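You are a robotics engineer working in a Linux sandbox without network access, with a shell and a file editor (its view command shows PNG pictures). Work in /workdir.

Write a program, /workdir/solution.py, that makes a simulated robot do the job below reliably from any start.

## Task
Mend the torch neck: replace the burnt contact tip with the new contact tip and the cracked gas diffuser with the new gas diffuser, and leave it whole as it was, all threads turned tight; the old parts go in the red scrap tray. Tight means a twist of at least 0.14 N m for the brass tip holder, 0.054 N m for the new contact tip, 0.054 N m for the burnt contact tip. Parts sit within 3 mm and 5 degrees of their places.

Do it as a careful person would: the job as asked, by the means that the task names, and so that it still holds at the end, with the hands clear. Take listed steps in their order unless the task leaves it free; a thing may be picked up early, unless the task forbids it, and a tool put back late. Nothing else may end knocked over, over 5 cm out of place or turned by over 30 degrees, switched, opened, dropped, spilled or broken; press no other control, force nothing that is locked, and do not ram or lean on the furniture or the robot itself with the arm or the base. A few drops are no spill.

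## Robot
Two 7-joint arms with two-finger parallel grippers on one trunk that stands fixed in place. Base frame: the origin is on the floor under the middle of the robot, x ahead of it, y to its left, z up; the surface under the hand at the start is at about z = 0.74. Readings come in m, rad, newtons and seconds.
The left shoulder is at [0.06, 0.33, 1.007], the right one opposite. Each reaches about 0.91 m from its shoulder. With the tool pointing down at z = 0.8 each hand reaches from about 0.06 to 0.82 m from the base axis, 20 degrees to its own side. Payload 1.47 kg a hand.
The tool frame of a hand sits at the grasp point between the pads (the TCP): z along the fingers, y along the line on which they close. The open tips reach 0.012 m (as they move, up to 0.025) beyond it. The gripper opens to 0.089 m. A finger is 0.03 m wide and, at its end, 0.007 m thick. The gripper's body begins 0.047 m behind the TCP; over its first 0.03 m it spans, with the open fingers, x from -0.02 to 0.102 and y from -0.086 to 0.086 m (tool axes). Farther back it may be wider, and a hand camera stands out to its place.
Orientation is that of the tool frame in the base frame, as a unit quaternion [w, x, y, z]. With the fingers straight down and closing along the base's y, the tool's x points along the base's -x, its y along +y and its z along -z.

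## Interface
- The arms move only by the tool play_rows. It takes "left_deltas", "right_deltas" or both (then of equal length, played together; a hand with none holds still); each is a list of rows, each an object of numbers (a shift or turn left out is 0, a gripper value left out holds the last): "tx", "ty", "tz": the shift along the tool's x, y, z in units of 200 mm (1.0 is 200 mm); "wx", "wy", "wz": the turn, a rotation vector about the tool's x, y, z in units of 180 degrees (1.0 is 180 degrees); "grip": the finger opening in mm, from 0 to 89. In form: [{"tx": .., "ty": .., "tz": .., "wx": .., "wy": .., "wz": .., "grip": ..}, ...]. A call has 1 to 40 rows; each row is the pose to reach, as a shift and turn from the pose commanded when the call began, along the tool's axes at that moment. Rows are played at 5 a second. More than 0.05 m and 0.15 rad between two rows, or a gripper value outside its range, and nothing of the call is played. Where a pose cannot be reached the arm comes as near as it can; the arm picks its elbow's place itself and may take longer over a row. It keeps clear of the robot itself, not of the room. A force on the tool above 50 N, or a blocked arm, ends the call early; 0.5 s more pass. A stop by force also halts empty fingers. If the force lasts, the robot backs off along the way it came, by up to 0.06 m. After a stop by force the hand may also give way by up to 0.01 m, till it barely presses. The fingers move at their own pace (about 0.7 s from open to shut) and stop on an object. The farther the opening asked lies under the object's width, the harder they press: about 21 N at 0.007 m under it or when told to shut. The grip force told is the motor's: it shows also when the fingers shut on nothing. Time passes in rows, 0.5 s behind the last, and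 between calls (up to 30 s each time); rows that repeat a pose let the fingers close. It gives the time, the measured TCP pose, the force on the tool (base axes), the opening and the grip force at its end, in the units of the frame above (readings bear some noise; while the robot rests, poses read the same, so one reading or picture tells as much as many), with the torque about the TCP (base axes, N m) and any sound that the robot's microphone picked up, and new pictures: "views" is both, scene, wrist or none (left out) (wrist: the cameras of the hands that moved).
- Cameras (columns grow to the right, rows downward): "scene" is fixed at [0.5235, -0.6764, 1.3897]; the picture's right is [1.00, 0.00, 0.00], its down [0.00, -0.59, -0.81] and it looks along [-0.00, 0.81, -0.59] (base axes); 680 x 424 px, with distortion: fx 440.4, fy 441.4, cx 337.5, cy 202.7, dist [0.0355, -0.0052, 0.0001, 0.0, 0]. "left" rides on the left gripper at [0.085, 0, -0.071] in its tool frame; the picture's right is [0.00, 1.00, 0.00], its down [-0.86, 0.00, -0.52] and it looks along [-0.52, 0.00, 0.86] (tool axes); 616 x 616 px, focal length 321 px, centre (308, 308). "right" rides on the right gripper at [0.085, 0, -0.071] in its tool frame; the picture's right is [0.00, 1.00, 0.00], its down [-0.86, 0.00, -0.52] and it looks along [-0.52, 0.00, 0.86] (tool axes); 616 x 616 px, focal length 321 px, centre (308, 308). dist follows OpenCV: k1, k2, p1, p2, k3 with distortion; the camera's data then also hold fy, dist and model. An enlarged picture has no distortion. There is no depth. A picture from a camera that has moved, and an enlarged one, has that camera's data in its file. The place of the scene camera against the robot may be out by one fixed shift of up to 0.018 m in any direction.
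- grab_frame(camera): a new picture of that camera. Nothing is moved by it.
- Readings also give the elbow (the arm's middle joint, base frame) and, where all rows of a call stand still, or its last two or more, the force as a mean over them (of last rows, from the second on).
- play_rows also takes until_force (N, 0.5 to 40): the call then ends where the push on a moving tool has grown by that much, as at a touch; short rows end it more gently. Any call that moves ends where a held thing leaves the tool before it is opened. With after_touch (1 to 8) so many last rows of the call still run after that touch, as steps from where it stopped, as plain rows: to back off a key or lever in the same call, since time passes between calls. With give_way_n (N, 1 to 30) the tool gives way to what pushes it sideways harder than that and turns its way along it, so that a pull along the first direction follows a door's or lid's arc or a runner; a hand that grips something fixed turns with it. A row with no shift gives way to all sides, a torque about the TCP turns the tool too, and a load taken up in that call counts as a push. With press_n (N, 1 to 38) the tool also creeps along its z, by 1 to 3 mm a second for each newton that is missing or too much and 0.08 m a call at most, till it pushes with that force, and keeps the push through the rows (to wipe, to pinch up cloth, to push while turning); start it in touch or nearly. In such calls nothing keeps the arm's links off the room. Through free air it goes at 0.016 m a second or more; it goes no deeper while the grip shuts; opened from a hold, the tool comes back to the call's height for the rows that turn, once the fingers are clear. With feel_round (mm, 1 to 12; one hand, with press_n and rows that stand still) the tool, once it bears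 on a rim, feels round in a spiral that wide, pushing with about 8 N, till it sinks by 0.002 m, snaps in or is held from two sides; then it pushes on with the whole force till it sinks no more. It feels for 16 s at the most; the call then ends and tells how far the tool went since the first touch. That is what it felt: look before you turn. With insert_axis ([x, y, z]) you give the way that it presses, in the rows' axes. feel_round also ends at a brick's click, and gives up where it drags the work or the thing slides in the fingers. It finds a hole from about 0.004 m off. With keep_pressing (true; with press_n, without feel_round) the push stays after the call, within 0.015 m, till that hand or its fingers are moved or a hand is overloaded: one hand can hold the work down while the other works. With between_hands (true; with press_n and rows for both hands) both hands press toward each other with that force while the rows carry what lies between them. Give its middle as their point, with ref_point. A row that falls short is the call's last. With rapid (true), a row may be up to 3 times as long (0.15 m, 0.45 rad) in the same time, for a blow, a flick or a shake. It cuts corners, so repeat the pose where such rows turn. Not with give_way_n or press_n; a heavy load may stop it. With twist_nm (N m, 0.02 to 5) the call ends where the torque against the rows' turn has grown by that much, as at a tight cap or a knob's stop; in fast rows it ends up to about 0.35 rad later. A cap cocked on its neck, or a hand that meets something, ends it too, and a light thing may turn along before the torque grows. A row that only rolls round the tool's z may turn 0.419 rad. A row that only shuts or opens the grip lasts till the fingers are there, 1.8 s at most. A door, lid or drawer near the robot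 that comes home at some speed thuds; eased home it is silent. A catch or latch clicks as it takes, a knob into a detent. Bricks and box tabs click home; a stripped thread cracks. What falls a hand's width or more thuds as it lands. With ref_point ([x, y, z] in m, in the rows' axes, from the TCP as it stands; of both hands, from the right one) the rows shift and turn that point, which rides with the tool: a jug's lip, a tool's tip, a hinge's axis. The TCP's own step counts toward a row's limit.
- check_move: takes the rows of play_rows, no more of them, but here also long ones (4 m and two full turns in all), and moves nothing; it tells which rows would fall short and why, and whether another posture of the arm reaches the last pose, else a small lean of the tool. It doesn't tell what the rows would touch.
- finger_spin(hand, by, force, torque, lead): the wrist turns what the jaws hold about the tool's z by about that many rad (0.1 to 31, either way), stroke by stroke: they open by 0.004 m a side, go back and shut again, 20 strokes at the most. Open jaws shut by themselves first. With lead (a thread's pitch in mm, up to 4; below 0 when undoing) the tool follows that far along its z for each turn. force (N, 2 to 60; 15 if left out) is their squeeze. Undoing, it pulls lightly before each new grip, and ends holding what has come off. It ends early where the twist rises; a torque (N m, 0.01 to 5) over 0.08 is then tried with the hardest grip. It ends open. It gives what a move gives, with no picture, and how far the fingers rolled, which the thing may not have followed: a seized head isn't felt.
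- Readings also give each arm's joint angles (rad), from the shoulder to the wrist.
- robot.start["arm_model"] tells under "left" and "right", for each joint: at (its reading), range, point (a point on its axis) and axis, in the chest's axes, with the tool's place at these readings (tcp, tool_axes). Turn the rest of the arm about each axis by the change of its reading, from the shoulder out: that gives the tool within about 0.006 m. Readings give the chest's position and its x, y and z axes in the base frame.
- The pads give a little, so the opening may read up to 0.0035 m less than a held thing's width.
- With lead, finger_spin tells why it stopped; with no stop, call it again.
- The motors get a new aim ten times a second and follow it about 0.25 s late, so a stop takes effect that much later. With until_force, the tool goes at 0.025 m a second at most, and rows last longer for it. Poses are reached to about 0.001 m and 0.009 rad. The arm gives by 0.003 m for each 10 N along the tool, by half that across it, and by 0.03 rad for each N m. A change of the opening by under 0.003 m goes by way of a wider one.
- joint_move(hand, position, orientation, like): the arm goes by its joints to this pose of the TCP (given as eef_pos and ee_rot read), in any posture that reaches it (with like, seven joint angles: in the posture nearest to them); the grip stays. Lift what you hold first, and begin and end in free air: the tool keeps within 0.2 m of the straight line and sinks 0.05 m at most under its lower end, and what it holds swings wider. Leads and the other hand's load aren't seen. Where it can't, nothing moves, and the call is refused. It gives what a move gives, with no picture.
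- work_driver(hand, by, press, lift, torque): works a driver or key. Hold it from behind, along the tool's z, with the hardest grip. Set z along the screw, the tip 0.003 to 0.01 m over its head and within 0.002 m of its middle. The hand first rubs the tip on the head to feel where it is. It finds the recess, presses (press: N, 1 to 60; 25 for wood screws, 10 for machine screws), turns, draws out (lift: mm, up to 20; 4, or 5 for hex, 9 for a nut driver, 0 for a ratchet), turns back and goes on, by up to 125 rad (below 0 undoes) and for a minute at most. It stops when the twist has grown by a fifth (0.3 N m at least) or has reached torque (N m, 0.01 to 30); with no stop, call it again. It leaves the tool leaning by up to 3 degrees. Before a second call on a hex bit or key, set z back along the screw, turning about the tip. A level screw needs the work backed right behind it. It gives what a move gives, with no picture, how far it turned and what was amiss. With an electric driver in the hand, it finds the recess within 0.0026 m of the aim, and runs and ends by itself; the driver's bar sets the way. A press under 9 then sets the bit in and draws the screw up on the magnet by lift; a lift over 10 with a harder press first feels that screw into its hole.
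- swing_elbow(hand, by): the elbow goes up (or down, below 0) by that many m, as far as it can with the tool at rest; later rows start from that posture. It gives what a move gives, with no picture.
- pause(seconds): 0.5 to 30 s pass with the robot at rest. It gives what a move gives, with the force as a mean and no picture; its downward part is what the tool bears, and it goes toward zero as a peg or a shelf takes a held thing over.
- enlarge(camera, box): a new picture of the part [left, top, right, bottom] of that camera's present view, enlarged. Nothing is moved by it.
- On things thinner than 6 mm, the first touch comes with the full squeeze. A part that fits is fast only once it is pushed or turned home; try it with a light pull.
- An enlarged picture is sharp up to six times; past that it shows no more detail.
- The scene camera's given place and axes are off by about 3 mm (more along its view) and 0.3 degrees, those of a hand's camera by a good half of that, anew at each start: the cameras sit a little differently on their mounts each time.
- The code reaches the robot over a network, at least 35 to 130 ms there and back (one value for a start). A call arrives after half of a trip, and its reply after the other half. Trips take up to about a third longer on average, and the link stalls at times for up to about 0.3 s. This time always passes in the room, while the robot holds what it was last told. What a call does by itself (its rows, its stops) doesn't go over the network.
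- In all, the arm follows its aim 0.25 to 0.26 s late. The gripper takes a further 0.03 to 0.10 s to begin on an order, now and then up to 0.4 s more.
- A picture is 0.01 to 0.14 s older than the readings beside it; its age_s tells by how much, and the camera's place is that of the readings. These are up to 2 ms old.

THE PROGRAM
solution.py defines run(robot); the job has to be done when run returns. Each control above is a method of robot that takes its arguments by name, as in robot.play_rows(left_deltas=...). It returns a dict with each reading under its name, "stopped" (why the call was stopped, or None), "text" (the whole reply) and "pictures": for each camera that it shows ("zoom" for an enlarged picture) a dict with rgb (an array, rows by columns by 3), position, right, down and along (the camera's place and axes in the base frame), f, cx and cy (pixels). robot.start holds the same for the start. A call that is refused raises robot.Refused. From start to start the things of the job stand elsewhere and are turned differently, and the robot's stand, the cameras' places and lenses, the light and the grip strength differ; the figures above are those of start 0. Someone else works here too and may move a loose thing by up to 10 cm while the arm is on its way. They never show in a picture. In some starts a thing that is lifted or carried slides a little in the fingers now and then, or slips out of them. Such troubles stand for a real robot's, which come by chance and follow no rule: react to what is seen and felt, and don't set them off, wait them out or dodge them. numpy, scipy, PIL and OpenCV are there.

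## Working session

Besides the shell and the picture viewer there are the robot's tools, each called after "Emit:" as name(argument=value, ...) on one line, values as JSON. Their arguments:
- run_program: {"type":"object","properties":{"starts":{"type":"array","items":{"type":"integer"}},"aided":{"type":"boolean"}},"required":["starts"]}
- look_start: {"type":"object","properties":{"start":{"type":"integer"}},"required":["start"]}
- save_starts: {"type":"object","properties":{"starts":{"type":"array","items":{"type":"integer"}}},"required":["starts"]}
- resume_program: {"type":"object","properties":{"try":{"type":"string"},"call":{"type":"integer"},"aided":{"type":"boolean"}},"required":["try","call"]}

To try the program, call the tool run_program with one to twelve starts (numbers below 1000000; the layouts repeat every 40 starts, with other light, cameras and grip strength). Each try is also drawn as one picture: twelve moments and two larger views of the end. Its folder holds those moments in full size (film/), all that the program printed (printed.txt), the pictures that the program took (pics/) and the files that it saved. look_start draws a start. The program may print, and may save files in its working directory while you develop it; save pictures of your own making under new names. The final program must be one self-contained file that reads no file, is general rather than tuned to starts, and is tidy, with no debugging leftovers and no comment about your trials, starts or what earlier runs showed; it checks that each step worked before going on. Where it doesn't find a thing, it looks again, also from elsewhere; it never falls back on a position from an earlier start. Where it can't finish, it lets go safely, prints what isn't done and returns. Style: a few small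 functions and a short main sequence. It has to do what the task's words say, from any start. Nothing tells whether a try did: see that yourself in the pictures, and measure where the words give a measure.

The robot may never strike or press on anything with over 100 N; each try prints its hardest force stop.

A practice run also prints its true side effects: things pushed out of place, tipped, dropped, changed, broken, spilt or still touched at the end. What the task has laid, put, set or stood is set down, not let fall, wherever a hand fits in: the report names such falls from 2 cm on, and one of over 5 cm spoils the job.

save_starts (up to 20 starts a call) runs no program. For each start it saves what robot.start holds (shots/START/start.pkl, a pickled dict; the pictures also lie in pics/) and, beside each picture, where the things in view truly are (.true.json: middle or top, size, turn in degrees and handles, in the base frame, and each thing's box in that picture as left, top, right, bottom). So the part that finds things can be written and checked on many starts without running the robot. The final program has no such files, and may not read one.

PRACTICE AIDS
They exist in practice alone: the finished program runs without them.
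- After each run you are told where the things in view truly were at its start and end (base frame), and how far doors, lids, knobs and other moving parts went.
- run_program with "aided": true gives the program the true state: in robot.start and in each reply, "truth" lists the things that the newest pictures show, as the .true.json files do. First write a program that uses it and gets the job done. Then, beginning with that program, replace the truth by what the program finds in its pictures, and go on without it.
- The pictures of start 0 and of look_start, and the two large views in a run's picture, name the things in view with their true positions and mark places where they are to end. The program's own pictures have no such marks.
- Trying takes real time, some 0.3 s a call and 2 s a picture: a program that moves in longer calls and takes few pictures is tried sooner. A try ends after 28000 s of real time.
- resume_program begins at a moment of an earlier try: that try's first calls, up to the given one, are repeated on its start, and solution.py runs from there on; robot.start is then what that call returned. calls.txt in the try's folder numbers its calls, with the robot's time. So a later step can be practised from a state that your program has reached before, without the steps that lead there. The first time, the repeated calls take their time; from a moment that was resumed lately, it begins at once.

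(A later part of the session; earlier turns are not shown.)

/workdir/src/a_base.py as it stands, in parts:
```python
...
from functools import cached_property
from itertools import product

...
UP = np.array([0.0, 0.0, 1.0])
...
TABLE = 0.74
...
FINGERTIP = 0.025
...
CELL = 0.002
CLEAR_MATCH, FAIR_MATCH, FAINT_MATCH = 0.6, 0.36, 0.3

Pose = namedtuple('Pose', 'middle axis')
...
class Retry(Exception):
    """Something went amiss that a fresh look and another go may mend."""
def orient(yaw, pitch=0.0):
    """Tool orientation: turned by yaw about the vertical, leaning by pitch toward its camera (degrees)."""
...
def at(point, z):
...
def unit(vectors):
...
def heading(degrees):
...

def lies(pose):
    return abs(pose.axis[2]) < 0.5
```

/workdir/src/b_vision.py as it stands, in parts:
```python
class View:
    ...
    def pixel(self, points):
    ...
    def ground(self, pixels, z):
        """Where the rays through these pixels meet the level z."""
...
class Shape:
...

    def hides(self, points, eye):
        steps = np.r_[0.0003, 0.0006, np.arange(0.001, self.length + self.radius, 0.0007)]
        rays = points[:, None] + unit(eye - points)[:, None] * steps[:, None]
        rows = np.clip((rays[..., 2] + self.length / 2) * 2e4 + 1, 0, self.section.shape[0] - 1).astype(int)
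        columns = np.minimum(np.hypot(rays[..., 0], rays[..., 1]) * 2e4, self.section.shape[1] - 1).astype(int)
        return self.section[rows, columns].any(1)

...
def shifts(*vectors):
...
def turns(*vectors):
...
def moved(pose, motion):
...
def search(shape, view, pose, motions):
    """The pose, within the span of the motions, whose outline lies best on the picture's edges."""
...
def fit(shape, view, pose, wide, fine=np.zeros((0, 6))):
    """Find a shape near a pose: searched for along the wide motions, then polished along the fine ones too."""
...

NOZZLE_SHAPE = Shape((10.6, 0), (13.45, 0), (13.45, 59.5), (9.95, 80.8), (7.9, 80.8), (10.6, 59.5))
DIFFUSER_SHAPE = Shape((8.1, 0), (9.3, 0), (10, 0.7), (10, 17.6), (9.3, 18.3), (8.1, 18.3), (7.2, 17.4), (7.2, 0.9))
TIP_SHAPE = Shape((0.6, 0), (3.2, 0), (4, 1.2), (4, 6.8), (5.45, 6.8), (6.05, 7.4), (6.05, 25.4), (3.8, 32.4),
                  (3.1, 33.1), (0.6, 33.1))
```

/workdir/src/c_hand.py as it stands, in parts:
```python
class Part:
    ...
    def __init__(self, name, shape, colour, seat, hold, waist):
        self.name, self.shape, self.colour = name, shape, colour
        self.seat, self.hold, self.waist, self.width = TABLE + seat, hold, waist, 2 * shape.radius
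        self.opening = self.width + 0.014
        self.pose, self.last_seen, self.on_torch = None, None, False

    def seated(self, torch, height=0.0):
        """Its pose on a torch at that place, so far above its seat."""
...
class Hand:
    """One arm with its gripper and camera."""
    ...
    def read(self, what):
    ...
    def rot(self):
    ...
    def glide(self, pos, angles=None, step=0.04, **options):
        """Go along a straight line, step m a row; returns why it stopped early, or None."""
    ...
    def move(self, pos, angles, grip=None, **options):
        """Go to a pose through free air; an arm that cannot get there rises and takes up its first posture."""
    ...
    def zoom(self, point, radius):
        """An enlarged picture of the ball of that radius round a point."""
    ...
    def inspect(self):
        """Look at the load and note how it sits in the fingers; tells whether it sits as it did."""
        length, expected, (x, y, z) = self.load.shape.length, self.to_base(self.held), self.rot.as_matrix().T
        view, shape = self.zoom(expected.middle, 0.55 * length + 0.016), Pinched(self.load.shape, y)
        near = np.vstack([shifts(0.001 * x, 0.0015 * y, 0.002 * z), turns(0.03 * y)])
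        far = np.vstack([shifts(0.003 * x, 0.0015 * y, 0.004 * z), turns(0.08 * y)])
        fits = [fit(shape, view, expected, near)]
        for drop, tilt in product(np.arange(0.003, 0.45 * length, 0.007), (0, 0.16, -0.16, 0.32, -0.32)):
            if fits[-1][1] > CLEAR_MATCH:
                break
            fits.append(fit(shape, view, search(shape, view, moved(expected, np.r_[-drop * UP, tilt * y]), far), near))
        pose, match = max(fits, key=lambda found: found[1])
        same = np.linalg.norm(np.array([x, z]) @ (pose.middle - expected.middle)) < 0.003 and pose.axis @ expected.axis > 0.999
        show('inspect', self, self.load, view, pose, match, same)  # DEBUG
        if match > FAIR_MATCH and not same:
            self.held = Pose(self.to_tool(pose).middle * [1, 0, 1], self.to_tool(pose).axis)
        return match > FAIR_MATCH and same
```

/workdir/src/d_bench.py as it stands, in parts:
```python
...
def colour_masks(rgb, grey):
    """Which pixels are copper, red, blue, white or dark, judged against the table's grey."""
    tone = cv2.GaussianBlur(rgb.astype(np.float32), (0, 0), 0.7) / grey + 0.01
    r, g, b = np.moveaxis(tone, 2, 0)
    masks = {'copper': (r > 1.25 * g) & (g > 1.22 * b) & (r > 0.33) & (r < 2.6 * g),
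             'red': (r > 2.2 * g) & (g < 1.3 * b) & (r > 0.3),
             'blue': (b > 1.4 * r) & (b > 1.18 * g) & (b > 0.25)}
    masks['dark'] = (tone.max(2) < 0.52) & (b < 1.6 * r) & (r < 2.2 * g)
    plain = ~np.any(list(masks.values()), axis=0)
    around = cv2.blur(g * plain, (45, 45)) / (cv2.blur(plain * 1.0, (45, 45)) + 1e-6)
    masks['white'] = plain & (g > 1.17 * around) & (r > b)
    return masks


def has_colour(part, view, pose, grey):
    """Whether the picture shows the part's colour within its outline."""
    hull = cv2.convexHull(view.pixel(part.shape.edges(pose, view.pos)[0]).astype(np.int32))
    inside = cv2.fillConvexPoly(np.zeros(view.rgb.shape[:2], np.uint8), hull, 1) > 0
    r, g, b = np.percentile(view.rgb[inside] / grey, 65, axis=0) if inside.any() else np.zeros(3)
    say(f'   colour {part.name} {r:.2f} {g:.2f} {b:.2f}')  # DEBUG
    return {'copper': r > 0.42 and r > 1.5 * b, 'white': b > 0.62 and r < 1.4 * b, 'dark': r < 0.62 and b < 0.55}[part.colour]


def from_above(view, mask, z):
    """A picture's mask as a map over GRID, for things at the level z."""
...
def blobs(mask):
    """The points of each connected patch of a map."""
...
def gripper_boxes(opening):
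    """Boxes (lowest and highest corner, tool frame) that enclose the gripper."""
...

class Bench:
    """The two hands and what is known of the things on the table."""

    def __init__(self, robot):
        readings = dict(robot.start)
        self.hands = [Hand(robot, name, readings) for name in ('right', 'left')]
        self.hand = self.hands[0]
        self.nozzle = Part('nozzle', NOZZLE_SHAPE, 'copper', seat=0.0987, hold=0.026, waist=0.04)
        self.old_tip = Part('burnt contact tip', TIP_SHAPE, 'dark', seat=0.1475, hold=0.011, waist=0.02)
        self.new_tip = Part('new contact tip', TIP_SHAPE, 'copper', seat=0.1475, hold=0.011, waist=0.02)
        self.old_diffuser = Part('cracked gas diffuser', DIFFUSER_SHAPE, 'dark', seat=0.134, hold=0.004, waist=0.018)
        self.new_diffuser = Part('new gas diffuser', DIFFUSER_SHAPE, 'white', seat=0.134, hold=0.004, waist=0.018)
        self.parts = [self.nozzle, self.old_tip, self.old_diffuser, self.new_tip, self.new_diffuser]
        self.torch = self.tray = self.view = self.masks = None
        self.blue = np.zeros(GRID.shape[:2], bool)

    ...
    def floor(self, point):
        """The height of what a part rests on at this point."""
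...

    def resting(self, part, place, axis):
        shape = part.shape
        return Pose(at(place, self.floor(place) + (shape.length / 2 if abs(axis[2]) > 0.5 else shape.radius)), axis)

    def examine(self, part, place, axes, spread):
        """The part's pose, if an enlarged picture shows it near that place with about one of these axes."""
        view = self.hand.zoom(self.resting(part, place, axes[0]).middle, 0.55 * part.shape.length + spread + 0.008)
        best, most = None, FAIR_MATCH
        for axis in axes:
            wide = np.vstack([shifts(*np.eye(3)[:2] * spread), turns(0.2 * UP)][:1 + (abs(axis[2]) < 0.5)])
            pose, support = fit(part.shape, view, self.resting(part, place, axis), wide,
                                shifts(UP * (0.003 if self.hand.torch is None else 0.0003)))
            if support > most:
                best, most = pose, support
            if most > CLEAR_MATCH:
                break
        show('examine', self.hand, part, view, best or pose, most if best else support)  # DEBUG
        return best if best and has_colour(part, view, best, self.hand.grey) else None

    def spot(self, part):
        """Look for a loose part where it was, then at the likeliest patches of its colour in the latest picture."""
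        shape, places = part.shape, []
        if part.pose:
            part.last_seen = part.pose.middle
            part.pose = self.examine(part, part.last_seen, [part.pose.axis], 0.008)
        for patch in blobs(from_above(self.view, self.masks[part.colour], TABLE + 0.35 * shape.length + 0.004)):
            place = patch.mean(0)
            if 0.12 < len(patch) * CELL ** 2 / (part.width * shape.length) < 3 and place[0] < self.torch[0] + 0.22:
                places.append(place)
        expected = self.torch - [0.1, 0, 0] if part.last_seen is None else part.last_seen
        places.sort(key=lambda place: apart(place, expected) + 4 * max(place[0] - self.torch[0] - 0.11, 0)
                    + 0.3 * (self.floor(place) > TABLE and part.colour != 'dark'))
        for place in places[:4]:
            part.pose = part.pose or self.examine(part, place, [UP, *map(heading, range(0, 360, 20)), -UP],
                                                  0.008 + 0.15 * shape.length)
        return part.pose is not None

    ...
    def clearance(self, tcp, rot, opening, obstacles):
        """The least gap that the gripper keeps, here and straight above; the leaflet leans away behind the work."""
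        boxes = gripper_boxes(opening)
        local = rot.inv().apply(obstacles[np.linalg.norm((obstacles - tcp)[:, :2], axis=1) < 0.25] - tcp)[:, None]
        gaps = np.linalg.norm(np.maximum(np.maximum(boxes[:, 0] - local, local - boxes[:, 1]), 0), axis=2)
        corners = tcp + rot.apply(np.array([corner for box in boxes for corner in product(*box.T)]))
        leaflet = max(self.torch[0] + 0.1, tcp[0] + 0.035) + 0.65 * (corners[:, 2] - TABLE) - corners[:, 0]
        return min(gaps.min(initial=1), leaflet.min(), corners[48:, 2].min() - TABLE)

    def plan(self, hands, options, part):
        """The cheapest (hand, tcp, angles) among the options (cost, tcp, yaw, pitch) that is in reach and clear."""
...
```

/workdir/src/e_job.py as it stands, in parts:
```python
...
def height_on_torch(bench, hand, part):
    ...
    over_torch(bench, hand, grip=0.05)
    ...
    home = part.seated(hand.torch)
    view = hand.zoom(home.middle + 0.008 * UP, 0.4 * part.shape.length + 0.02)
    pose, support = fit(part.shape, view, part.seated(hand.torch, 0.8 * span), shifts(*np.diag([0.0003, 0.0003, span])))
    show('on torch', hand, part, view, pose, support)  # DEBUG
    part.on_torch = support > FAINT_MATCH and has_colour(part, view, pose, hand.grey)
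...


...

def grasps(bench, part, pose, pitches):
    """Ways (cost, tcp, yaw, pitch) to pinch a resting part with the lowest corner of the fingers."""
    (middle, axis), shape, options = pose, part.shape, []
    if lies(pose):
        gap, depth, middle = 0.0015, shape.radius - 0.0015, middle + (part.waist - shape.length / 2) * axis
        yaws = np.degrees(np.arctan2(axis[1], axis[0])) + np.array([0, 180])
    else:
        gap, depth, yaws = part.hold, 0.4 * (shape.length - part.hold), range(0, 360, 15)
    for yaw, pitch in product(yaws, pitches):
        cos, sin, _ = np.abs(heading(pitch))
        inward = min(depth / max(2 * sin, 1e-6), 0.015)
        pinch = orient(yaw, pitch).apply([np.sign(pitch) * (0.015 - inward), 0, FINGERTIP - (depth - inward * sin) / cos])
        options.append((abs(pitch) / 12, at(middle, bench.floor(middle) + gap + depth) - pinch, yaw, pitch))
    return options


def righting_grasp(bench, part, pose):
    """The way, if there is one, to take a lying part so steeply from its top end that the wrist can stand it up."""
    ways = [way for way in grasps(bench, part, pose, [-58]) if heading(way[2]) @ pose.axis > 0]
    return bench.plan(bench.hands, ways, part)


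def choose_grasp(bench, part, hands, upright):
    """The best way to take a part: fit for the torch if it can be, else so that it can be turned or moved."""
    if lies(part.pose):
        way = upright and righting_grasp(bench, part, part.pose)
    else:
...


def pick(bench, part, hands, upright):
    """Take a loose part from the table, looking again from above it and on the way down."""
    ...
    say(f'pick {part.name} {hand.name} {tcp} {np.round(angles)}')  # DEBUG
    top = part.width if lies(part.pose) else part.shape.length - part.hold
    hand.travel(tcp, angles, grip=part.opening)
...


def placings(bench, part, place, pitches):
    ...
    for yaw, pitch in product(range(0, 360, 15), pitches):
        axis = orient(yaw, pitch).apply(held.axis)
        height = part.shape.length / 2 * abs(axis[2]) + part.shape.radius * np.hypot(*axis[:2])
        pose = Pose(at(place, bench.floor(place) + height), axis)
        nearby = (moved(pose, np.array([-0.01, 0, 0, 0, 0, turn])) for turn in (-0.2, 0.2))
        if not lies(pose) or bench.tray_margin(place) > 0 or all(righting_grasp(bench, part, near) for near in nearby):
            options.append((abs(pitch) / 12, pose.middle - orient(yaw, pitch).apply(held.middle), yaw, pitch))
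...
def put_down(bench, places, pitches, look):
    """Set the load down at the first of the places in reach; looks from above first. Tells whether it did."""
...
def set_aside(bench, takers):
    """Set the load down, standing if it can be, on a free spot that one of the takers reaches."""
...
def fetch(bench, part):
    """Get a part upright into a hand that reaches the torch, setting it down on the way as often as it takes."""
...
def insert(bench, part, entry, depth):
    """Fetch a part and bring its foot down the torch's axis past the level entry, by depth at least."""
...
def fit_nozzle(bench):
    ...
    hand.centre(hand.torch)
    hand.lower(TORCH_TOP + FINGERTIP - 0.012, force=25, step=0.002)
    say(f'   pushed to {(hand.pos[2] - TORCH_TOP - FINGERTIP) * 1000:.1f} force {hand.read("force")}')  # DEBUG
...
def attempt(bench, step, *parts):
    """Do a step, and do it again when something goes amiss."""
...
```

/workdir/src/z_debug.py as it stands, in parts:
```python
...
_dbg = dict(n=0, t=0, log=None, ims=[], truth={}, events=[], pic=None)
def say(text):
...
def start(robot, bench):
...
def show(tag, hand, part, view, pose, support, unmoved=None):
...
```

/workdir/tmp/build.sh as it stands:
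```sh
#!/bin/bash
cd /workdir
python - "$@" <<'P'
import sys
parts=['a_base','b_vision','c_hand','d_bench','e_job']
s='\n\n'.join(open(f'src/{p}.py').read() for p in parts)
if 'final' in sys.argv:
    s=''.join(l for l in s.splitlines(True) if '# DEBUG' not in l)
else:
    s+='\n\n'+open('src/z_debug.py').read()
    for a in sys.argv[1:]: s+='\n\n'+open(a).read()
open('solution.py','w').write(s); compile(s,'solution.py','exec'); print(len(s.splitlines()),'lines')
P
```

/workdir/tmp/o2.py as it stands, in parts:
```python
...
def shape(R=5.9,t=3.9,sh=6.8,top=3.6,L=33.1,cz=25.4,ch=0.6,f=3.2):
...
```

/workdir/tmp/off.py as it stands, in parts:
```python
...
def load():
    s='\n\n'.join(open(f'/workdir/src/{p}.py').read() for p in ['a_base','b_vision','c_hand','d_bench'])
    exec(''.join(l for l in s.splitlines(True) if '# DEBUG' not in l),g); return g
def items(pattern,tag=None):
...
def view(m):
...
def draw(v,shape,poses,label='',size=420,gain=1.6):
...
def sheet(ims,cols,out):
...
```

Emit:
run_program(starts=[7,21,38,39], aided=true)

```text
start 7: the program crashed; ended at 128 s after 95 calls; force stops 0; side effects: none; picture: runs/023_start7/film.png
truly, at the start (base frame, m): new gas diffuser middle [0.61, 0.248, 0.749], turned -107.0 degrees; new contact tip middle [0.68, 0.284, 0.756], turned -168.0 degrees; copper nozzle middle [0.595, 0.1, 0.879], turned -90.0 degrees; burnt contact tip middle [0.595, 0.1, 0.904], turned -90.0 degrees; neck scrap tray top [0.516, -0.032, 0.744], turned -88.0 degrees
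truly, at the end (base frame, m): copper nozzle middle [0.357, -0.001, 0.78], turned -97.0 degrees; cracked gas diffuser middle [0.516, -0.054, 0.753], turned -18.0 degrees; neck scrap tray top [0.516, -0.032, 0.744], turned -88.0 degrees; red scrap tray middle [0.516, -0.032, 0.752], turned -88.0 degrees; leaflet middle [0.858, 0.083, 0.873], turned -81.0 degrees
Traceback (most recent call last):
  File "solution.py", line 1163, in run
    attempt(bench, survey); attempt(bench, remove_nozzle); attempt(bench, scrap, bench.old_diffuser)
                                                           ~~~~~~~^^^^^^^^^^^^^^^^^^^^^^^^^^^^^^^^^^
  File "solution.py", line 1068, in attempt
    return step(bench, *parts)
  File "solution.py", line 970, in scrap
    pick(bench, part, [min(bench.hands, key=lambda hand: apart(hand.shoulder, bench.tray.middle))], upright=False)
    ~~~~^^^^^^^^^^^^^^^^^^^^^^^^^^^^^^^^^^^^^^^^^^^^^^^^^^^^^^^^^^^^^^^^^^^^^^^^^^^^^^^^^^^^^^^^^^^^^^^^^^^^^^^^^^
  File "solution.py", line 855, in pick
    hand, tcp, angles = choose_grasp(bench, part, hands, upright)
                        ~~~~~~~~~~~~^^^^^^^^^^^^^^^^^^^^^^^^^^^^^
  File "solution.py", line 846, in choose_grasp
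    raise Stuck(f'the {part.name} cannot be grasped where it is')
<run_path>.Stuck: the cracked gas diffuser cannot be grasped where it is

start 21: the program ran to its end; ended at 816 s after 486 calls; force stops 0; side effects: none; picture: runs/023_start21/film.png
truly, at the start (base frame, m): new gas diffuser middle [0.606, -0.099, 0.749], turned 1.0 degrees; new contact tip middle [0.574, 0.075, 0.756], turned 165.0 degrees; copper nozzle middle [0.545, 0.0, 0.879], turned -90.0 degrees; burnt contact tip middle [0.545, 0.0, 0.904], turned -90.0 degrees; neck scrap tray top [0.431, -0.096, 0.744], turned -68.0 degrees
truly, at the end (base frame, m): brown insulator middle [0.545, 0.0, 0.86], turned -90.0 degrees; new gas diffuser middle [0.545, 0.0, 0.883], turned 21.0 degrees; brass tip holder middle [0.545, 0.0, 0.879], turned -105.0 degrees; new contact tip middle [0.545, 0.0, 0.904], turned -86.0 degrees; copper nozzle middle [0.365, 0.061, 0.78], turned -86.0 degrees; burnt contact tip middle [0.424, -0.076, 0.76], turned -160.0 degrees; cracked gas diffuser middle [0.439, -0.118, 0.753], turned -155.0 degrees; neck scrap tray top [0.431, -0.096, 0.744], turned -68.0 degrees; red scrap tray middle [0.431, -0.096, 0.752], turned -68.0 degrees; leaflet middle [0.795, 0.054, 0.873], turned -96.0 degrees
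holder 0:-0.01 1:-0.05 2:-0.04 3:-0.06 4:-0.03 5:-0.04 6:-0.04 7:-0.04 8:-0.03 10:-0.00 12:0.00 14:-0.02 16:-0.02
tip 0:0.03 1:-0.01 2:0.00 3:-0.01 4:-0.03 5:-0.01 6:-0.04 8:-0.02 10:-0.03 12:-0.04 14:-0.02 16:-0.02 18:-0.03

start 38: the program ran to its end; ended at 810 s after 482 calls; force stops 0; side effects: none; picture: runs/023_start38/film.png
truly, at the start (base frame, m): new gas diffuser middle [0.544, 0.393, 0.749], turned -66.0 degrees; new contact tip middle [0.634, 0.217, 0.756], turned 64.0 degrees; copper nozzle middle [0.545, 0.1, 0.879], turned -90.0 degrees; burnt contact tip middle [0.545, 0.1, 0.904], turned -90.0 degrees; neck scrap tray top [0.397, 0.043, 0.744], turned -74.0 degrees; red scrap tray middle [0.397, 0.043, 0.752], turned -74.0 degrees
truly, at the end (base frame, m): brown insulator middle [0.545, 0.1, 0.86], turned -90.0 degrees; new gas diffuser middle [0.545, 0.1, 0.883], turned -92.0 degrees; brass tip holder middle [0.545, 0.1, 0.879], turned -107.0 degrees; new contact tip middle [0.545, 0.1, 0.904], turned 85.0 degrees; copper nozzle middle [0.504, -0.097, 0.78], turned -95.0 degrees; burnt contact tip middle [0.388, 0.067, 0.76], turned -20.0 degrees; cracked gas diffuser middle [0.405, 0.02, 0.753], turned -6.0 degrees; neck scrap tray top [0.397, 0.043, 0.744], turned -74.0 degrees; red scrap tray middle [0.397, 0.043, 0.752], turned -74.0 degrees; leaflet middle [0.806, 0.13, 0.873], turned -85.0 degrees
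holder -0:-0.02 1:-0.05 2:-0.04 3:-0.03 4:-0.03 5:-0.05 6:-0.03 7:-0.04 8:-0.03 10:-0.03 12:-0.02 14:-0.02 16:-0.02
tip 0:-0.01 1:-0.03 2:-0.03 3:-0.04 4:-0.02 5:-0.04 6:-0.04 8:-0.04 10:-0.03 12:-0.03 14:-0.02 16:-0.03 18:-0.01

start 39: the program crashed; ended at 1026 s after 608 calls; force stops 0; side effects: none; picture: runs/023_start39/film.png
truly, at the start (base frame, m): new gas diffuser middle [0.434, 0.117, 0.749], turned 176.0 degrees; new contact tip middle [0.615, 0.083, 0.756], turned 28.0 degrees; copper nozzle middle [0.545, -0.05, 0.879], turned -90.0 degrees; burnt contact tip middle [0.545, -0.05, 0.904], turned -90.0 degrees; neck scrap tray top [0.504, -0.235, 0.744], turned 159.0 degrees
truly, at the end (base frame, m): brown insulator middle [0.545, -0.05, 0.86], turned -90.0 degrees; new gas diffuser middle [0.545, -0.05, 0.883], turned -124.0 degrees; brass tip holder middle [0.545, -0.05, 0.879], turned -106.0 degrees; new contact tip middle [0.674, 0.105, 0.756], turned 178.0 degrees; copper nozzle middle [0.385, 0.07, 0.754], turned 14.0 degrees; burnt contact tip middle [0.483, -0.227, 0.76], turned -120.0 degrees; cracked gas diffuser middle [0.526, -0.242, 0.753], turned -93.0 degrees; neck scrap tray top [0.504, -0.235, 0.744], turned 159.0 degrees; red scrap tray middle [0.504, -0.235, 0.752], turned 159.0 degrees
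holder 0:-0.01 1:-0.04 2:-0.04 3:-0.05 4:-0.04 5:-0.04 6:-0.04 7:-0.04 8:-0.03 10:-0.01 12:-0.03 14:-0.00 16:-0.01
Traceback (most recent call last):
  File "solution.py", line 1173, in run
    attempt(bench, tighten_holder); attempt(bench, fit_diffuser); attempt(bench, fit_tip)
                                                                  ~~~~~~~^^^^^^^^^^^^^^^^
  File "solution.py", line 1072, in attempt
    raise Stuck(last)
<run_path>.Stuck: the new contact tip does not stay put
```

```bash
cd /workdir && sed 's/ j\[[^]]*\]//' runs/023_start7/log.txt | grep -v "colour\|pause" | awk -F']' '{t=substr($1,2)+0; if (t>104) print}' | cut -c1-170; echo; grep -v "^\[.*\]       \.\|colour\|   tray" runs/023_start39/log.txt | awk -F']' '{t=substr($1,2)+0; if (t>470 && t<680) print}' | cut -c1-170 | head -50; python - <<'P'
import pickle
m=pickle.load(open('/workdir/runs/022_start21/meta.pkl','rb'))
print([x['true'] for x in m if x['tag']=='on torch'][-2])
P
```

```text
[ 105.3]       .74 l play_r 7  p[0.5945 0.1015 0.938 ] a[21.7 -0.2] w20.0/22.7 F[0.9 0.  0. ] Tz-0.02 
[ 106.6]       .75 l play_r 3  p[0.5948 0.1017 1.001 ] a[21.7 -0.1] w20.0/22.8 F[0.4 0.2 0.2] Tz0.03 
[ 107.7]    see#77 inspect cracked gas diffuser l s=0.81 same=True tool [-0.8  0.9 19.9] ax [ 0.005  0.    -1.   ] exp [-0.3  0.  19.8] TRUE [ 0.1 -0.7 19.9] tilt 0
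[ 110.7]       .78 l play_r 10  p[ 0.5128 -0.0528  0.998 ] a[90.3  0.2] w20.0/23.1 F[-0.1  0.3 -0.5] Tz0.01 
[ 111.7]    see#80 inspect cracked gas diffuser l s=0.84 same=True tool [-1.5 -0.2 19.9] ax [-0.005  0.    -1.   ] exp [-0.3  0.  19.8] TRUE [-0.  -0.3 19.1] tilt 0
[ 111.7]    tray [515. -32.] [ 89. 115.] 2
[ 111.7] put cracked gas diffuser left [ 0.5162 -0.0544  0.773 ] [90.  0.]
[ 113.1]       .82 l play_r 1  p[ 0.517  -0.0543  1.    ] a[90.2 -0.4] w20.0/23.4 F[-0.9  0.1 -0.4] Tz0.0 
[ 115.3]       .83 l play_r 8  p[ 0.5164 -0.0535  0.801 ] a[90.   0.2] w20.0/23.0 F[ 0.4 -0.9  1. ] Tz-0.02 
[ 116.9]       .84 l play_r 5 {'until_force': 4} p[ 0.5159 -0.0535  0.7793] a[90.   0.2] w20.0/22.6 F[0.2 0.5 0.5] Tz0.02 
[ 119.5]       .85 l play_r 19 {'until_force': 2} p[ 0.5161 -0.0533  0.7727] a[90.2  0.2] w20.0/23.4 F[ 0.6 -0.5 -0.7] Tz0.02 !! ["stopped in row 10 (left hand): the forc
[ 120.6]    touched at -0.3 mm, force [ 0.  -0.5  0.5]
[ 121.6]       .87 l play_r 1 {'grip': 32.0} p[ 0.5161 -0.0534  0.7726] a[90.   0.2] w32.0/0.1 F[-0.7  0.2  0. ] Tz-0.01 
[ 122.8]       .88 l play_r 3  p[ 0.5158 -0.0533  0.7922] a[90.2  0.2] w32.0/0.0 F[ 1.2  0.5 -0.3] Tz0.06 
[ 125.2]       .89 l play_r 9  p[ 0.5158 -0.0535  0.9995] a[90.   0.2] w32.0/0.1 F[-0.1 -0.3 -0.1] Tz-0.03 
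[ 126.3]    tray [516. -32.] [ 88. 117.] 2
[ 126.3]    see#92 examine cracked gas diffuser l s=0.70 [ 0.5152 -0.0526  0.7531] ax [-0.   -0.01  1.  ] TRUE [0.516, -0.054, 0.753] tilt 0
[ 126.3]    see#93 examine cracked gas diffuser l s=0.69 [ 0.5152 -0.0526  0.7531] ax [0. 0. 1.] TRUE [0.516, -0.054, 0.753] tilt 0
[ 126.3]    see#94 examine cracked gas diffuser l s=0.53 [0.5877 0.1083 0.756 ] ax [-0.95  0.32  0.  ] TRUE [0.516, -0.054, 0.753] tilt 0
[ 126.3]    tray [516. -32.] [ 89. 117.] 2

[ 487.6]    see#281 examine new gas diffuser r s=0.83 [0.4348 0.1172 0.7491] ax [0. 0. 1.] TRUE [0.434, 0.117, 0.749] tilt 0
[ 487.6] pick new gas diffuser right [0.4348 0.1172 0.769 ] [-75.   0.]
[ 491.6]    see#284 examine new gas diffuser r s=0.79 [0.4346 0.1173 0.7493] ax [0. 0. 1.] TRUE [0.434, 0.117, 0.749] tilt 0
[ 500.7]    see#292 inspect new gas diffuser r s=0.71 same=True tool [ 0.7 -0.  19.9] ax [ 0.003 -0.    -1.   ] exp [ 0.4 -0.  19.7] TRUE [ 0.8  0.  20. ] tilt 0
[ 504.4]    see#295 inspect new gas diffuser r s=0.73 same=True tool [-0.2  0.  19.4] ax [ 0.007 -0.    -1.   ] exp [ 0.4 -0.  19.7] TRUE [ 0.4 -0.6 19.8] tilt 0
[ 512.2]    insert new gas diffuser: in by [-0.0523 -0.018   0.9613] force [ 0.1  0.3 -0.4]
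[ 518.1]    felt round: in by [ 0.3477  0.482  20.0613] force [-1.1  0.5  0.1]
[ 523.0]    see#306 on torch new gas diffuser r s=0.66 [ 0.5457 -0.0498  0.8834] ax [0. 0. 1.] TRUE [0.545, -0.05, 0.883] tilt 0
[ 523.0]    height new gas diffuser 0.3 True
[ 531.6]    see#312 examine new contact tip l s=0.52 [0.6152 0.0826 0.7565] ax [0. 0. 1.] TRUE [0.615, 0.083, 0.756] tilt 0
[ 531.6] pick new contact tip left [0.6152 0.0826 0.776 ] [45.  0.]
[ 536.8]    see#316 examine new contact tip l s=0.68 [0.6152 0.0823 0.7563] ax [0. 0. 1.] TRUE [0.615, 0.083, 0.756] tilt 0
[ 545.9] RETRY fit_tip: the new contact tip slipped out of the fingers
[ 545.9]    see#325 examine new contact tip l s=0.58 [0.6774 0.107  0.746 ] ax [-0.88 -0.47  0.  ] TRUE [0.674, 0.105, 0.756] tilt 150
[ 558.6]    see#333 examine new contact tip l s=0.35 [0.6801 0.1064 0.7461] ax [-0.92 -0.4   0.  ] TRUE [0.674, 0.105, 0.756] tilt 150
[ 570.8]    see#341 examine new contact tip l s=0.61 [0.6798 0.1065 0.7461] ax [-0.96 -0.28  0.  ] TRUE [0.674, 0.105, 0.756] tilt 150
[ 583.0]    see#348 examine new contact tip l s=0.32 [0.6803 0.1054 0.7461] ax [-0.95 -0.32  0.  ] TRUE [0.674, 0.105, 0.756] tilt 150
[ 594.1]    see#355 examine new contact tip l s=0.61 [0.6797 0.1064 0.7461] ax [-0.96 -0.28  0.  ] TRUE [0.674, 0.105, 0.756] tilt 150
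[ 606.2]    see#362 examine new contact tip l s=0.33 [0.6802 0.1055 0.7461] ax [-0.94 -0.34  0.  ] TRUE [0.674, 0.105, 0.756] tilt 150
[ 617.5]    see#369 examine new contact tip l s=0.61 [0.6797 0.1065 0.7461] ax [-0.96 -0.28  0.  ] TRUE [0.674, 0.105, 0.756] tilt 150
[ 629.5]    see#376 examine new contact tip l s=0.34 [0.6802 0.1056 0.7461] ax [-0.95 -0.31  0.  ] TRUE [0.674, 0.105, 0.756] tilt 150
[ 640.8]    see#383 examine new contact tip l s=0.61 [0.6797 0.1066 0.7461] ax [-0.96 -0.28  0.  ] TRUE [0.674, 0.105, 0.756] tilt 150
[ 653.1]    see#390 examine new contact tip l s=0.35 [0.6804 0.1056 0.7461] ax [-0.95 -0.32  0.  ] TRUE [0.674, 0.105, 0.756] tilt 150
[ 664.3]    see#397 examine new contact tip l s=0.61 [0.6795 0.1064 0.7461] ax [-0.96 -0.28  0.  ] TRUE [0.674, 0.105, 0.756] tilt 150
[ 664.3] RETRY fit_tip: the new contact tip does not stay put
[ 676.5]    see#404 examine new contact tip l s=0.34 [0.6802 0.1056 0.7461] ax [-0.94 -0.34  0.  ] TRUE [0.674, 0.105, 0.756] tilt 150
{'name': 'new contact tip', 'centre': [0.545, 0.0, 0.904], 'size': [0.012, 0.012, 0.033], 'yaw': -98.0, 'tilt': 0, 'foot_top_z': [0.887, 0.92]}
```

```bash
cd /workdir && grep -h "colour" runs/0{18,20,22,23}_start*/log.txt | awk '{n=NF; k=""; for(i=1;i<=n;i++) if($i=="colour") s=i; for(i=s+1;i<=n-3;i++) k=k"_"$i; print k, $(n-2), $(n-1), $n}' > tmp/col.txt; python - <<'P'
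import numpy as np,collections
d=collections.defaultdict(list)
for l in open('/workdir/tmp/col.txt'):
    k,*v=l.split(); d[k].append(list(map(float,v)))
for k,v in d.items():
    v=np.array(v); v=np.c_[v,v[:,0]/v[:,2]]; print(k,len(v)); 
    for i,c in enumerate(['r','g','b','r/b']): print('   ',c,np.percentile(v[:,i],[0,2,10,50,90,98,100]).round(2))
P
grep colour runs/023_start7/log.txt | tail -3
python - <<'P'
import sys; sys.path.insert(0,'/workdir/tmp')
from off import *
G=load(); globals().update({k:v for k,v in G.items() if k not in('__name__',)})
ims=[draw(view(m),TIP_SHAPE,[Pose(*m['pose'])],str(m['n']),size=380) for m in items('023_start39',('examine',)) if m['n'] in (325,333,341)]
ims+=[draw(view(m),DIFFUSER_SHAPE,[Pose(*m['pose'])],str(m['n']),size=380) for m in items('023_start7',('examine',)) if m['n'] in (92,93,94)]
sheet(ims,3,'/workdir/tmp/s.jpg')
P
```

```text
_new_contact_tip 166
    r [0.6  0.68 0.73 0.8  0.93 1.   1.07]
    g [0.39 0.41 0.44 0.51 0.59 0.68 0.74]
    b [0.23 0.26 0.28 0.34 0.43 0.54 0.61]
    r/b [1.66 1.7  1.87 2.5  2.77 2.84 2.91]
_new_gas_diffuser 142
    r [0.8  0.9  0.95 1.17 1.36 1.52 1.59]
    g [0.77 0.87 0.92 1.11 1.3  1.45 1.5 ]
    b [0.75 0.82 0.87 1.05 1.23 1.37 1.44]
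    r/b [1.06 1.06 1.08 1.1  1.12 1.13 1.14]
_nozzle 190
    r [0.68 0.69 0.72 0.81 0.95 1.06 1.14]
    g [0.45 0.46 0.5  0.56 0.64 0.75 0.82]
    b [0.32 0.33 0.36 0.42 0.51 0.61 0.67]
    r/b [1.57 1.59 1.63 2.03 2.2  2.31 2.36]
_burnt_contact_tip 66
    r [0.24 0.24 0.25 0.34 0.48 0.52 0.53]
    g [0.16 0.17 0.18 0.21 0.26 0.28 0.3 ]
    b [0.15 0.15 0.17 0.19 0.24 0.26 0.28]
    r/b [1.39 1.41 1.46 1.66 2.24 2.34 2.5 ]
_cracked_gas_diffuser 99
    r [0.22 0.26 0.4  0.51 0.6  0.67 0.72]
    g [0.23 0.26 0.32 0.4  0.46 0.51 0.53]
    b [0.24 0.25 0.3  0.36 0.42 0.47 0.49]
    r/b [0.92 0.96 1.25 1.4  1.52 1.58 1.62]
[ 126.3]    colour cracked gas diffuser 0.64 0.45 0.43
[ 126.3]    colour cracked gas diffuser 0.67 0.48 0.45
[ 126.3]    colour cracked gas diffuser 0.26 0.27 0.27
```

View /workdir/tmp/s.jpg

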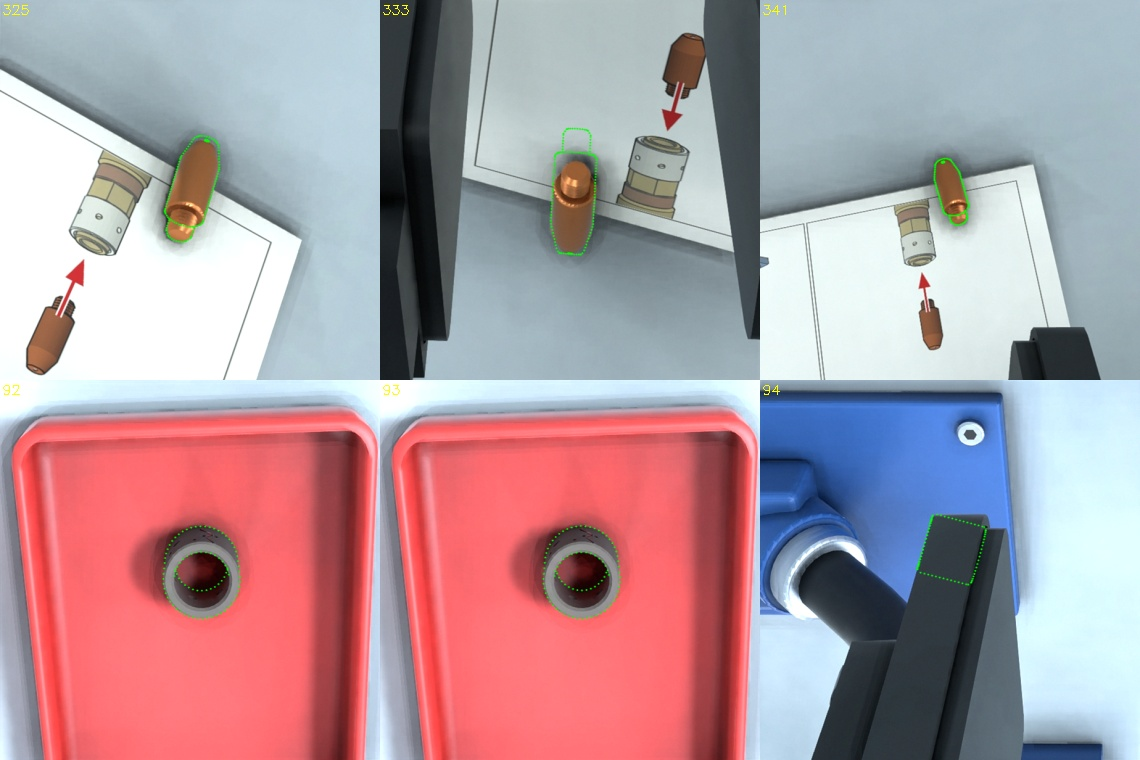

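```bash
cd /workdir && python - <<'P'
import pickle,glob,numpy as np,collections
d=collections.defaultdict(list)
for f in glob.glob('/workdir/runs/0[12][0238]_start*/meta.pkl'):
    if '/010' in f or '/012' in f or '/013' in f: continue
    for m in pickle.load(open(f,'rb')):
        if m['tag']!='examine' or not m['true']: continue
        t=m['true']; near=np.linalg.norm(np.array(t['centre'])-m['pose'][0])<0.005
        d[m['part'],'true' if near else 'FALSE', ('lie' if abs(m['pose'][1][2])<.5 else 'stand') if near else ''].append(m['support'])
for k,v in sorted(d.items()): print(k,len(v),np.percentile(v,[0,5,25,50,75,95,100]).round(2))
P
```

```text
('burnt contact tip', 'FALSE', '') 2 [0.38 0.39 0.42 0.46 0.49 0.52 0.53]
('burnt contact tip', 'true', 'stand') 31 [0.52 0.56 0.63 0.66 0.68 0.72 0.75]
('cracked gas diffuser', 'FALSE', '') 13 [0.   0.   0.09 0.19 0.5  0.51 0.53]
('cracked gas diffuser', 'true', 'stand') 61 [0.43 0.63 0.66 0.68 0.7  0.74 0.75]
('new contact tip', 'FALSE', '') 45 [0.32 0.32 0.34 0.6  0.61 0.7  0.76]
('new contact tip', 'true', 'lie') 10 [0.47 0.52 0.59 0.61 0.63 0.68 0.7 ]
('new contact tip', 'true', 'stand') 101 [0.51 0.55 0.64 0.68 0.72 0.75 0.77]
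('new gas diffuser', 'FALSE', '') 12 [0.   0.03 0.13 0.19 0.3  0.59 0.79]
('new gas diffuser', 'true', 'stand') 108 [0.69 0.72 0.76 0.79 0.81 0.83 0.84]
('nozzle', 'FALSE', '') 2 [0.15 0.15 0.16 0.17 0.18 0.18 0.19]
('nozzle', 'true', 'lie') 31 [0.61 0.65 0.68 0.69 0.7  0.74 0.78]
('nozzle', 'true', 'stand') 96 [0.52 0.54 0.58 0.61 0.65 0.68 0.69]
```

```bash
cd /workdir && python - <<'P'
def sub(path, old, new):
    s=open(path).read(); assert s.count(old)==1,(path,old,s.count(old)); open(path,'w').write(s.replace(old,new))
def between(path, a, b, new):
    s=open(path).read(); i=s.index(a); j=s.index(b,i) if b else len(s); open(path,'w').write(s[:i]+new+s[j:])
A,B,C,D,E,Z=[f'src/{p}.py' for p in('a_base','b_vision','c_hand','d_bench','e_job','z_debug')]
sub(A,"= 0.6, 0.36, 0.3","= 0.6, 0.42, 0.3")
between(A,"def lies(pose):",None,'''def stands(axis):
    return abs(axis[2]) > 0.99
''')
sub(B,'''    def hides(self, points, eye):''','''    def rest_height(self, axis):
        """How high its middle lies when it rests on a level surface with this axis."""
        return (self.corners @ [np.hypot(*axis[:2]), -axis[2]]).max()

    def hides(self, points, eye):''')
sub(B,'''NOZZLE_SHAPE = ''','''def best_of(fits):
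    """The best of some (pose, match) pairs, taken one by one until a match is clear."""
    best = (None, 0.0)
    for found in fits:
        if found[1] >= best[1]:
            best = found
        if best[1] > CLEAR_MATCH:
            break
    return best


NOZZLE_SHAPE = ''')
between(C,"        fits = [fit(shape, view, expected, near)]","        same = ",'''        slides = product(np.arange(0.003, 0.45 * length, 0.007), (0, 0.16, -0.16, 0.32, -0.32))
        guesses = (search(shape, view, moved(expected, np.r_[-drop * UP, tilt * y]), far) for drop, tilt in slides)
        pose, match = best_of(fit(shape, view, guess, near) for guess in chain([expected], guesses))
''')
sub(A,"from itertools import product","from itertools import chain, product")
# colours
sub(D,'''    masks['dark'] = (tone.max(2) < 0.52)''','''    masks['grey'] = masks['black'] = (tone.max(2) < 0.55)''')
sub(D,"copper, red, blue, white or dark","copper, red, blue, white, or grey to black")
sub(D,'''    return {'copper': r > 0.42 and r > 1.5 * b, 'white': b > 0.62 and r < 1.4 * b, 'dark': r < 0.62 and b < 0.55}[part.colour]''',
'''    return {'copper': g > 0.33 and r > 1.4 * b, 'white': b > 0.63 and r < 1.5 * b, 'grey': b < 0.63, 'black': g < 0.37}[part.colour]''')
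sub(D,"TIP_SHAPE, 'dark'","TIP_SHAPE, 'black'"); sub(D,"DIFFUSER_SHAPE, 'dark'","DIFFUSER_SHAPE, 'grey'")
sub(D,"part.colour != 'dark'","part not in (self.old_tip, self.old_diffuser)")
between(D,"    def resting(self, part, place, axis):","    def spot(self, part):",'''    def resting(self, part, place, axis):
        return Pose(at(place, self.floor(place) + part.shape.rest_height(axis)), axis)

    def fit_resting(self, part, view, place, axis, spread):
        """Fit a part that stands, lies or leans about so near that place."""
        swings = [0.2 * UP, 0.15 * unit(np.cross(UP, axis))][:0 if stands(axis) else 1 if abs(axis[2]) < 0.05 else 2]
        return fit(part.shape, view, self.resting(part, place, axis), np.vstack([shifts(*np.eye(3)[:2] * spread), turns(*swings)]),
                   shifts(UP * (0.003 if self.hand.torch is None else 0.0003)))

    def examine(self, part, place, axes, spread):
        """The part's pose, if an enlarged picture shows it near that place with about one of these axes, or leaning."""
        view = self.hand.zoom(self.resting(part, place, axes[0]).middle, 0.55 * part.shape.length + spread + 0.008)
        pose, match = best_of(self.fit_resting(part, view, place, axis, spread) for axis in axes)
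        if FAINT_MATCH < match < CLEAR_MATCH:
            hinge = unit(np.cross(pose.middle - view.pos, pose.axis))
            tilted = Rot.from_rotvec(np.outer(np.radians(range(15, 360, 15)), hinge)).apply(pose.axis)
            leaning = best_of(self.fit_resting(part, view, pose.middle, axis, spread) for axis in tilted if 0.1 < abs(axis[2]) < 0.97)
            if leaning[1] > match + 0.08:
                pose, match = leaning
        show('examine', self.hand, part, view, pose, match)  # DEBUG
        sightline = self.hand.rot.inv().apply(np.linspace(view.pos, pose.middle, 150) - self.hand.pos)
        in_sight = gaps(gripper_boxes(self.hand.width)[:6], sightline).min() > 0
        return pose if match > FAIR_MATCH and in_sight and has_colour(part, view, pose, self.hand.grey) else None

''')
sub(D,'''class Bench:''','''def gaps(boxes, points):
    """The distance of each point from each box."""
    return np.linalg.norm(np.maximum(np.maximum(boxes[:, 0] - points[:, None], points[:, None] - boxes[:, 1]), 0), axis=2)


class Bench:''')
sub(D,'''< 0.25] - tcp)[:, None]
        gaps = np.linalg.norm(np.maximum(np.maximum(boxes[:, 0] - local, local - boxes[:, 1]), 0), axis=2)
''','''< 0.25] - tcp)
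''')
sub(D,"min(gaps.min(initial=1),","min(gaps(boxes, local).min(initial=1),")
between(E,"def grasps(bench","def righting_grasp",'''def grasps(bench, part, pose, pitches):
    """Ways (cost, tcp, yaw, pitch) to pinch a resting part, by the middle of the fingertips or by an edge."""
    (middle, axis), shape, options = pose, part.shape, []
    if stands(axis):
        depth, yaws, edges = 0.4 * (shape.length - part.hold), range(0, 360, 15), [0]
        point = at(middle, bench.floor(middle) + part.hold + depth)
    else:
        depth, yaws, edges = shape.radius - 0.0015, np.degrees(np.arctan2(axis[1], axis[0])) + np.array([0, 180]), [0, 0.01, -0.01]
        point = middle + (part.waist - shape.length / 2) * axis
    for yaw, pitch, edge in product(yaws, pitches, edges):
        cos, sin, _ = np.abs(heading(pitch))
        inward = min(depth / max(2 * sin, 1e-6), 0.015)
        pinch = np.array([np.sign(pitch) * (0.015 - inward) + edge, 0, FINGERTIP - (depth - inward * sin) / cos])
        if not (edge and pitch):
            options.append((abs(pitch) / 12 + 50 * abs(edge), point - orient(yaw, pitch).apply(pinch), yaw, pitch))
    return options


''')
between(E,"    if lies(part.pose):\n        way = upright","def pick(",'''    if stands(part.pose.axis):
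        way = bench.plan(hands, grasps(bench, part, part.pose, [32, -58] if upright and part.pose.axis[2] < 0 else [0]), part)
    else:
        way = upright and abs(part.pose.axis[2]) < 0.05 and righting_grasp(bench, part, part.pose)
    way = way or bench.plan(bench.hands, grasps(bench, part, part.pose, [0, 15, -15, 28, -28, -40]), part)
    if way is None:
        raise Retry(f'the {part.name} cannot be grasped where it is')
    return way


''')
sub(E,"top = part.width if lies(part.pose) else part.shape.length - part.hold","top = part.shape.radius + part.shape.length * abs(part.pose.axis[2]) / 2")
sub(E,'''        axis = orient(yaw, pitch).apply(held.axis)
        height = part.shape.length / 2 * abs(axis[2]) + part.shape.radius * np.hypot(*axis[:2])
        pose = Pose(at(place, bench.floor(place) + height), axis)
''','''        pose = bench.resting(part, place, orient(yaw, pitch).apply(held.axis))
''')
sub(E,"if not lies(pose) or bench","if stands(pose.axis) or bench")
# on-torch fit
sub(E,'''    pose, support = fit(part.shape, view, part.seated(hand.torch, 0.8 * span), shifts(*np.diag([0.0003, 0.0003, span])))
''','''    motions = np.vstack([shifts(*np.diag([part.play, part.play, span])), turns(*np.eye(3)[:2] * 25 * part.play)])
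    pose, support = fit(part.shape, view, part.seated(hand.torch, 0.8 * span), motions)
''')
sub(C,"        self.opening = self.width + 0.014\n","        self.opening, self.play = self.width + 0.014, shape.length / 80\n")
sub(E,"force=25, step=0.002","force=30, step=0.002")
P
grep -n "lies(" src/*; grep -n "top" src/e_job.py
```

```text
2:    """Bring a hand upright over the torch, its wrist wound by that many degrees from its stop."""
131:    """The way, if there is one, to take a lying part so steeply from its top end that the wrist can stand it up."""
161:    top = part.shape.radius + part.shape.length * abs(part.pose.axis[2]) / 2
163:    hand.move(tcp + (top + 0.015) * UP, angles, step=0.025)
168:    hand.move(tcp + (top + 0.006) * UP, angles)
394:        print(f'Stopped, as {trouble}. Not done: {", ".join(step[0] for step in steps)}.')
```

```bash
cd /workdir && cat > tmp/ed.py <<'P'
def sub(path, old, new):
    s=open(path).read(); assert s.count(old)==1,(path,old,s.count(old)); open(path,'w').write(s.replace(old,new))
def between(path, a, b, new):
    s=open(path).read(); i=s.index(a); j=s.index(b,i) if b else len(s); open(path,'w').write(s[:i]+new+s[j:])
A,B,C,D,E,Z=[f'/workdir/src/{p}.py' for p in('a_base','b_vision','c_hand','d_bench','e_job','z_debug')]
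P
python - <<'P'
exec(open('/workdir/tmp/ed.py').read())
sub(E,"top = part.shape.radius + part.shape.length * abs(part.pose.axis[2]) / 2","over = part.pose.middle[2] + part.shape.rest_height(-part.pose.axis) + FINGERTIP + 0.006")
sub(E,"hand.move(tcp + (top + 0.015) * UP, angles, step=0.025)","hand.move(at(tcp, over + 0.009), angles, step=0.025)")
sub(E,"hand.move(tcp + (top + 0.006) * UP, angles)","hand.move(at(tcp, over), angles)")
between(D,"    def fit_resting(","    def examine(",'''    def fit_resting(self, part, view, place, axis, spread):
        """Fit a part that stands, lies or leans about so, near the line of sight through a place."""
        place = view.ground(view.pixel(place), self.resting(part, place, axis).middle[2])
        swings = [0.2 * UP, 0.15 * unit(np.cross(UP, axis))][:0 if stands(axis) else 1 if abs(axis[2]) < 0.05 else 2]
        wide = np.vstack([shifts(*np.eye(3)[:2] * spread), turns(*swings)])
        return fit(part.shape, view, Pose(place, axis), wide, shifts(UP * (0.003 if self.hand.torch is None else 0.0003)))

''')
sub(D,"view = self.hand.zoom(self.resting(part, place, axes[0]).middle, 0.55","view = self.hand.zoom(place, 0.55")
sub(D,'''        for patch in blobs(from_above(self.view, self.masks[part.colour], TABLE + 0.35 * shape.length + 0.004)):
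            place = patch.mean(0)
''','''        level = TABLE + 0.35 * shape.length + 0.004
        for patch in blobs(from_above(self.view, self.masks[part.colour], level)):
            place = at(patch.mean(0), level)
''')
P
cat > tmp/x5.py <<'P'
import random
_drop = dict(left=None)
_call = Hand.call
def call(self, control, **a):
    rows = a.get(self.name + '_deltas')
    if rows and self.load and _drop['left'] is not None and 'grip' not in rows[-1]:
        if _drop['left'] < len(rows):
            for r in rows[_drop['left']:]: r['grip'] = round(self.width * 1000 + 6, 1)
            _drop['left'] = None
            _call(self, control, **a)
            say(f'DROPPED near {self.pos}')
            return _call(self, control, **{self.name + '_deltas': [dict(grip=0)] * 3})
        _drop['left'] -= len(rows)
    return _call(self, control, **a)
Hand.call = call

def run(robot):
    bench = Bench(robot)
    rng = random.Random(int(robot.start['right_eef_pos'][0] * 1e4) + SEED)
    attempt(bench, survey); attempt(bench, remove_nozzle)
    parts = [bench.new_tip, bench.new_diffuser, bench.nozzle]
    homes = {p: p.pose.middle for p in parts}
    out = []
    for part in parts * ROUNDS:
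        t0, n0 = _dbg['t'], len(_dbg['events'])
        say(f'== drop test {part.name}')
        _drop['left'] = rng.randint(6, 22)
        try:
            def cycle(bench):
                fetch(bench, part)
                if _drop['left'] is not None:
                    _drop['left'] = 0
                    bench.hand.glide(bench.hand.pos - 0.02 * UP, step=0.005)
            attempt(bench, cycle)
            out.append(f"{part.name.split()[-1][:3]}:{_dbg['t'] - t0:.0f}/{len(_dbg['events']) - n0}")
            def back(bench):
                fetch(bench, part)
                if not put_down(bench, lambda: [homes[part]], lambda: [0], bench.look): set_aside(bench, bench.hands)
            attempt(bench, back)
        except Stuck as e:
            out.append(f"{part.name.split()[-1][:3]}:STUCK@{t0:.0f}({str(e)[-28:]})")
            say(f'STUCK {e}')
            parts = [p for p in parts if p is not part]
            if bench.hand.load: break
            failed = globals().setdefault('_failed', []); failed.append(part)
            break
    print(*out)
SEED, ROUNDS = 1, 3
P
tmp/build.sh tmp/x5.py
```

```text
1224 lines
```

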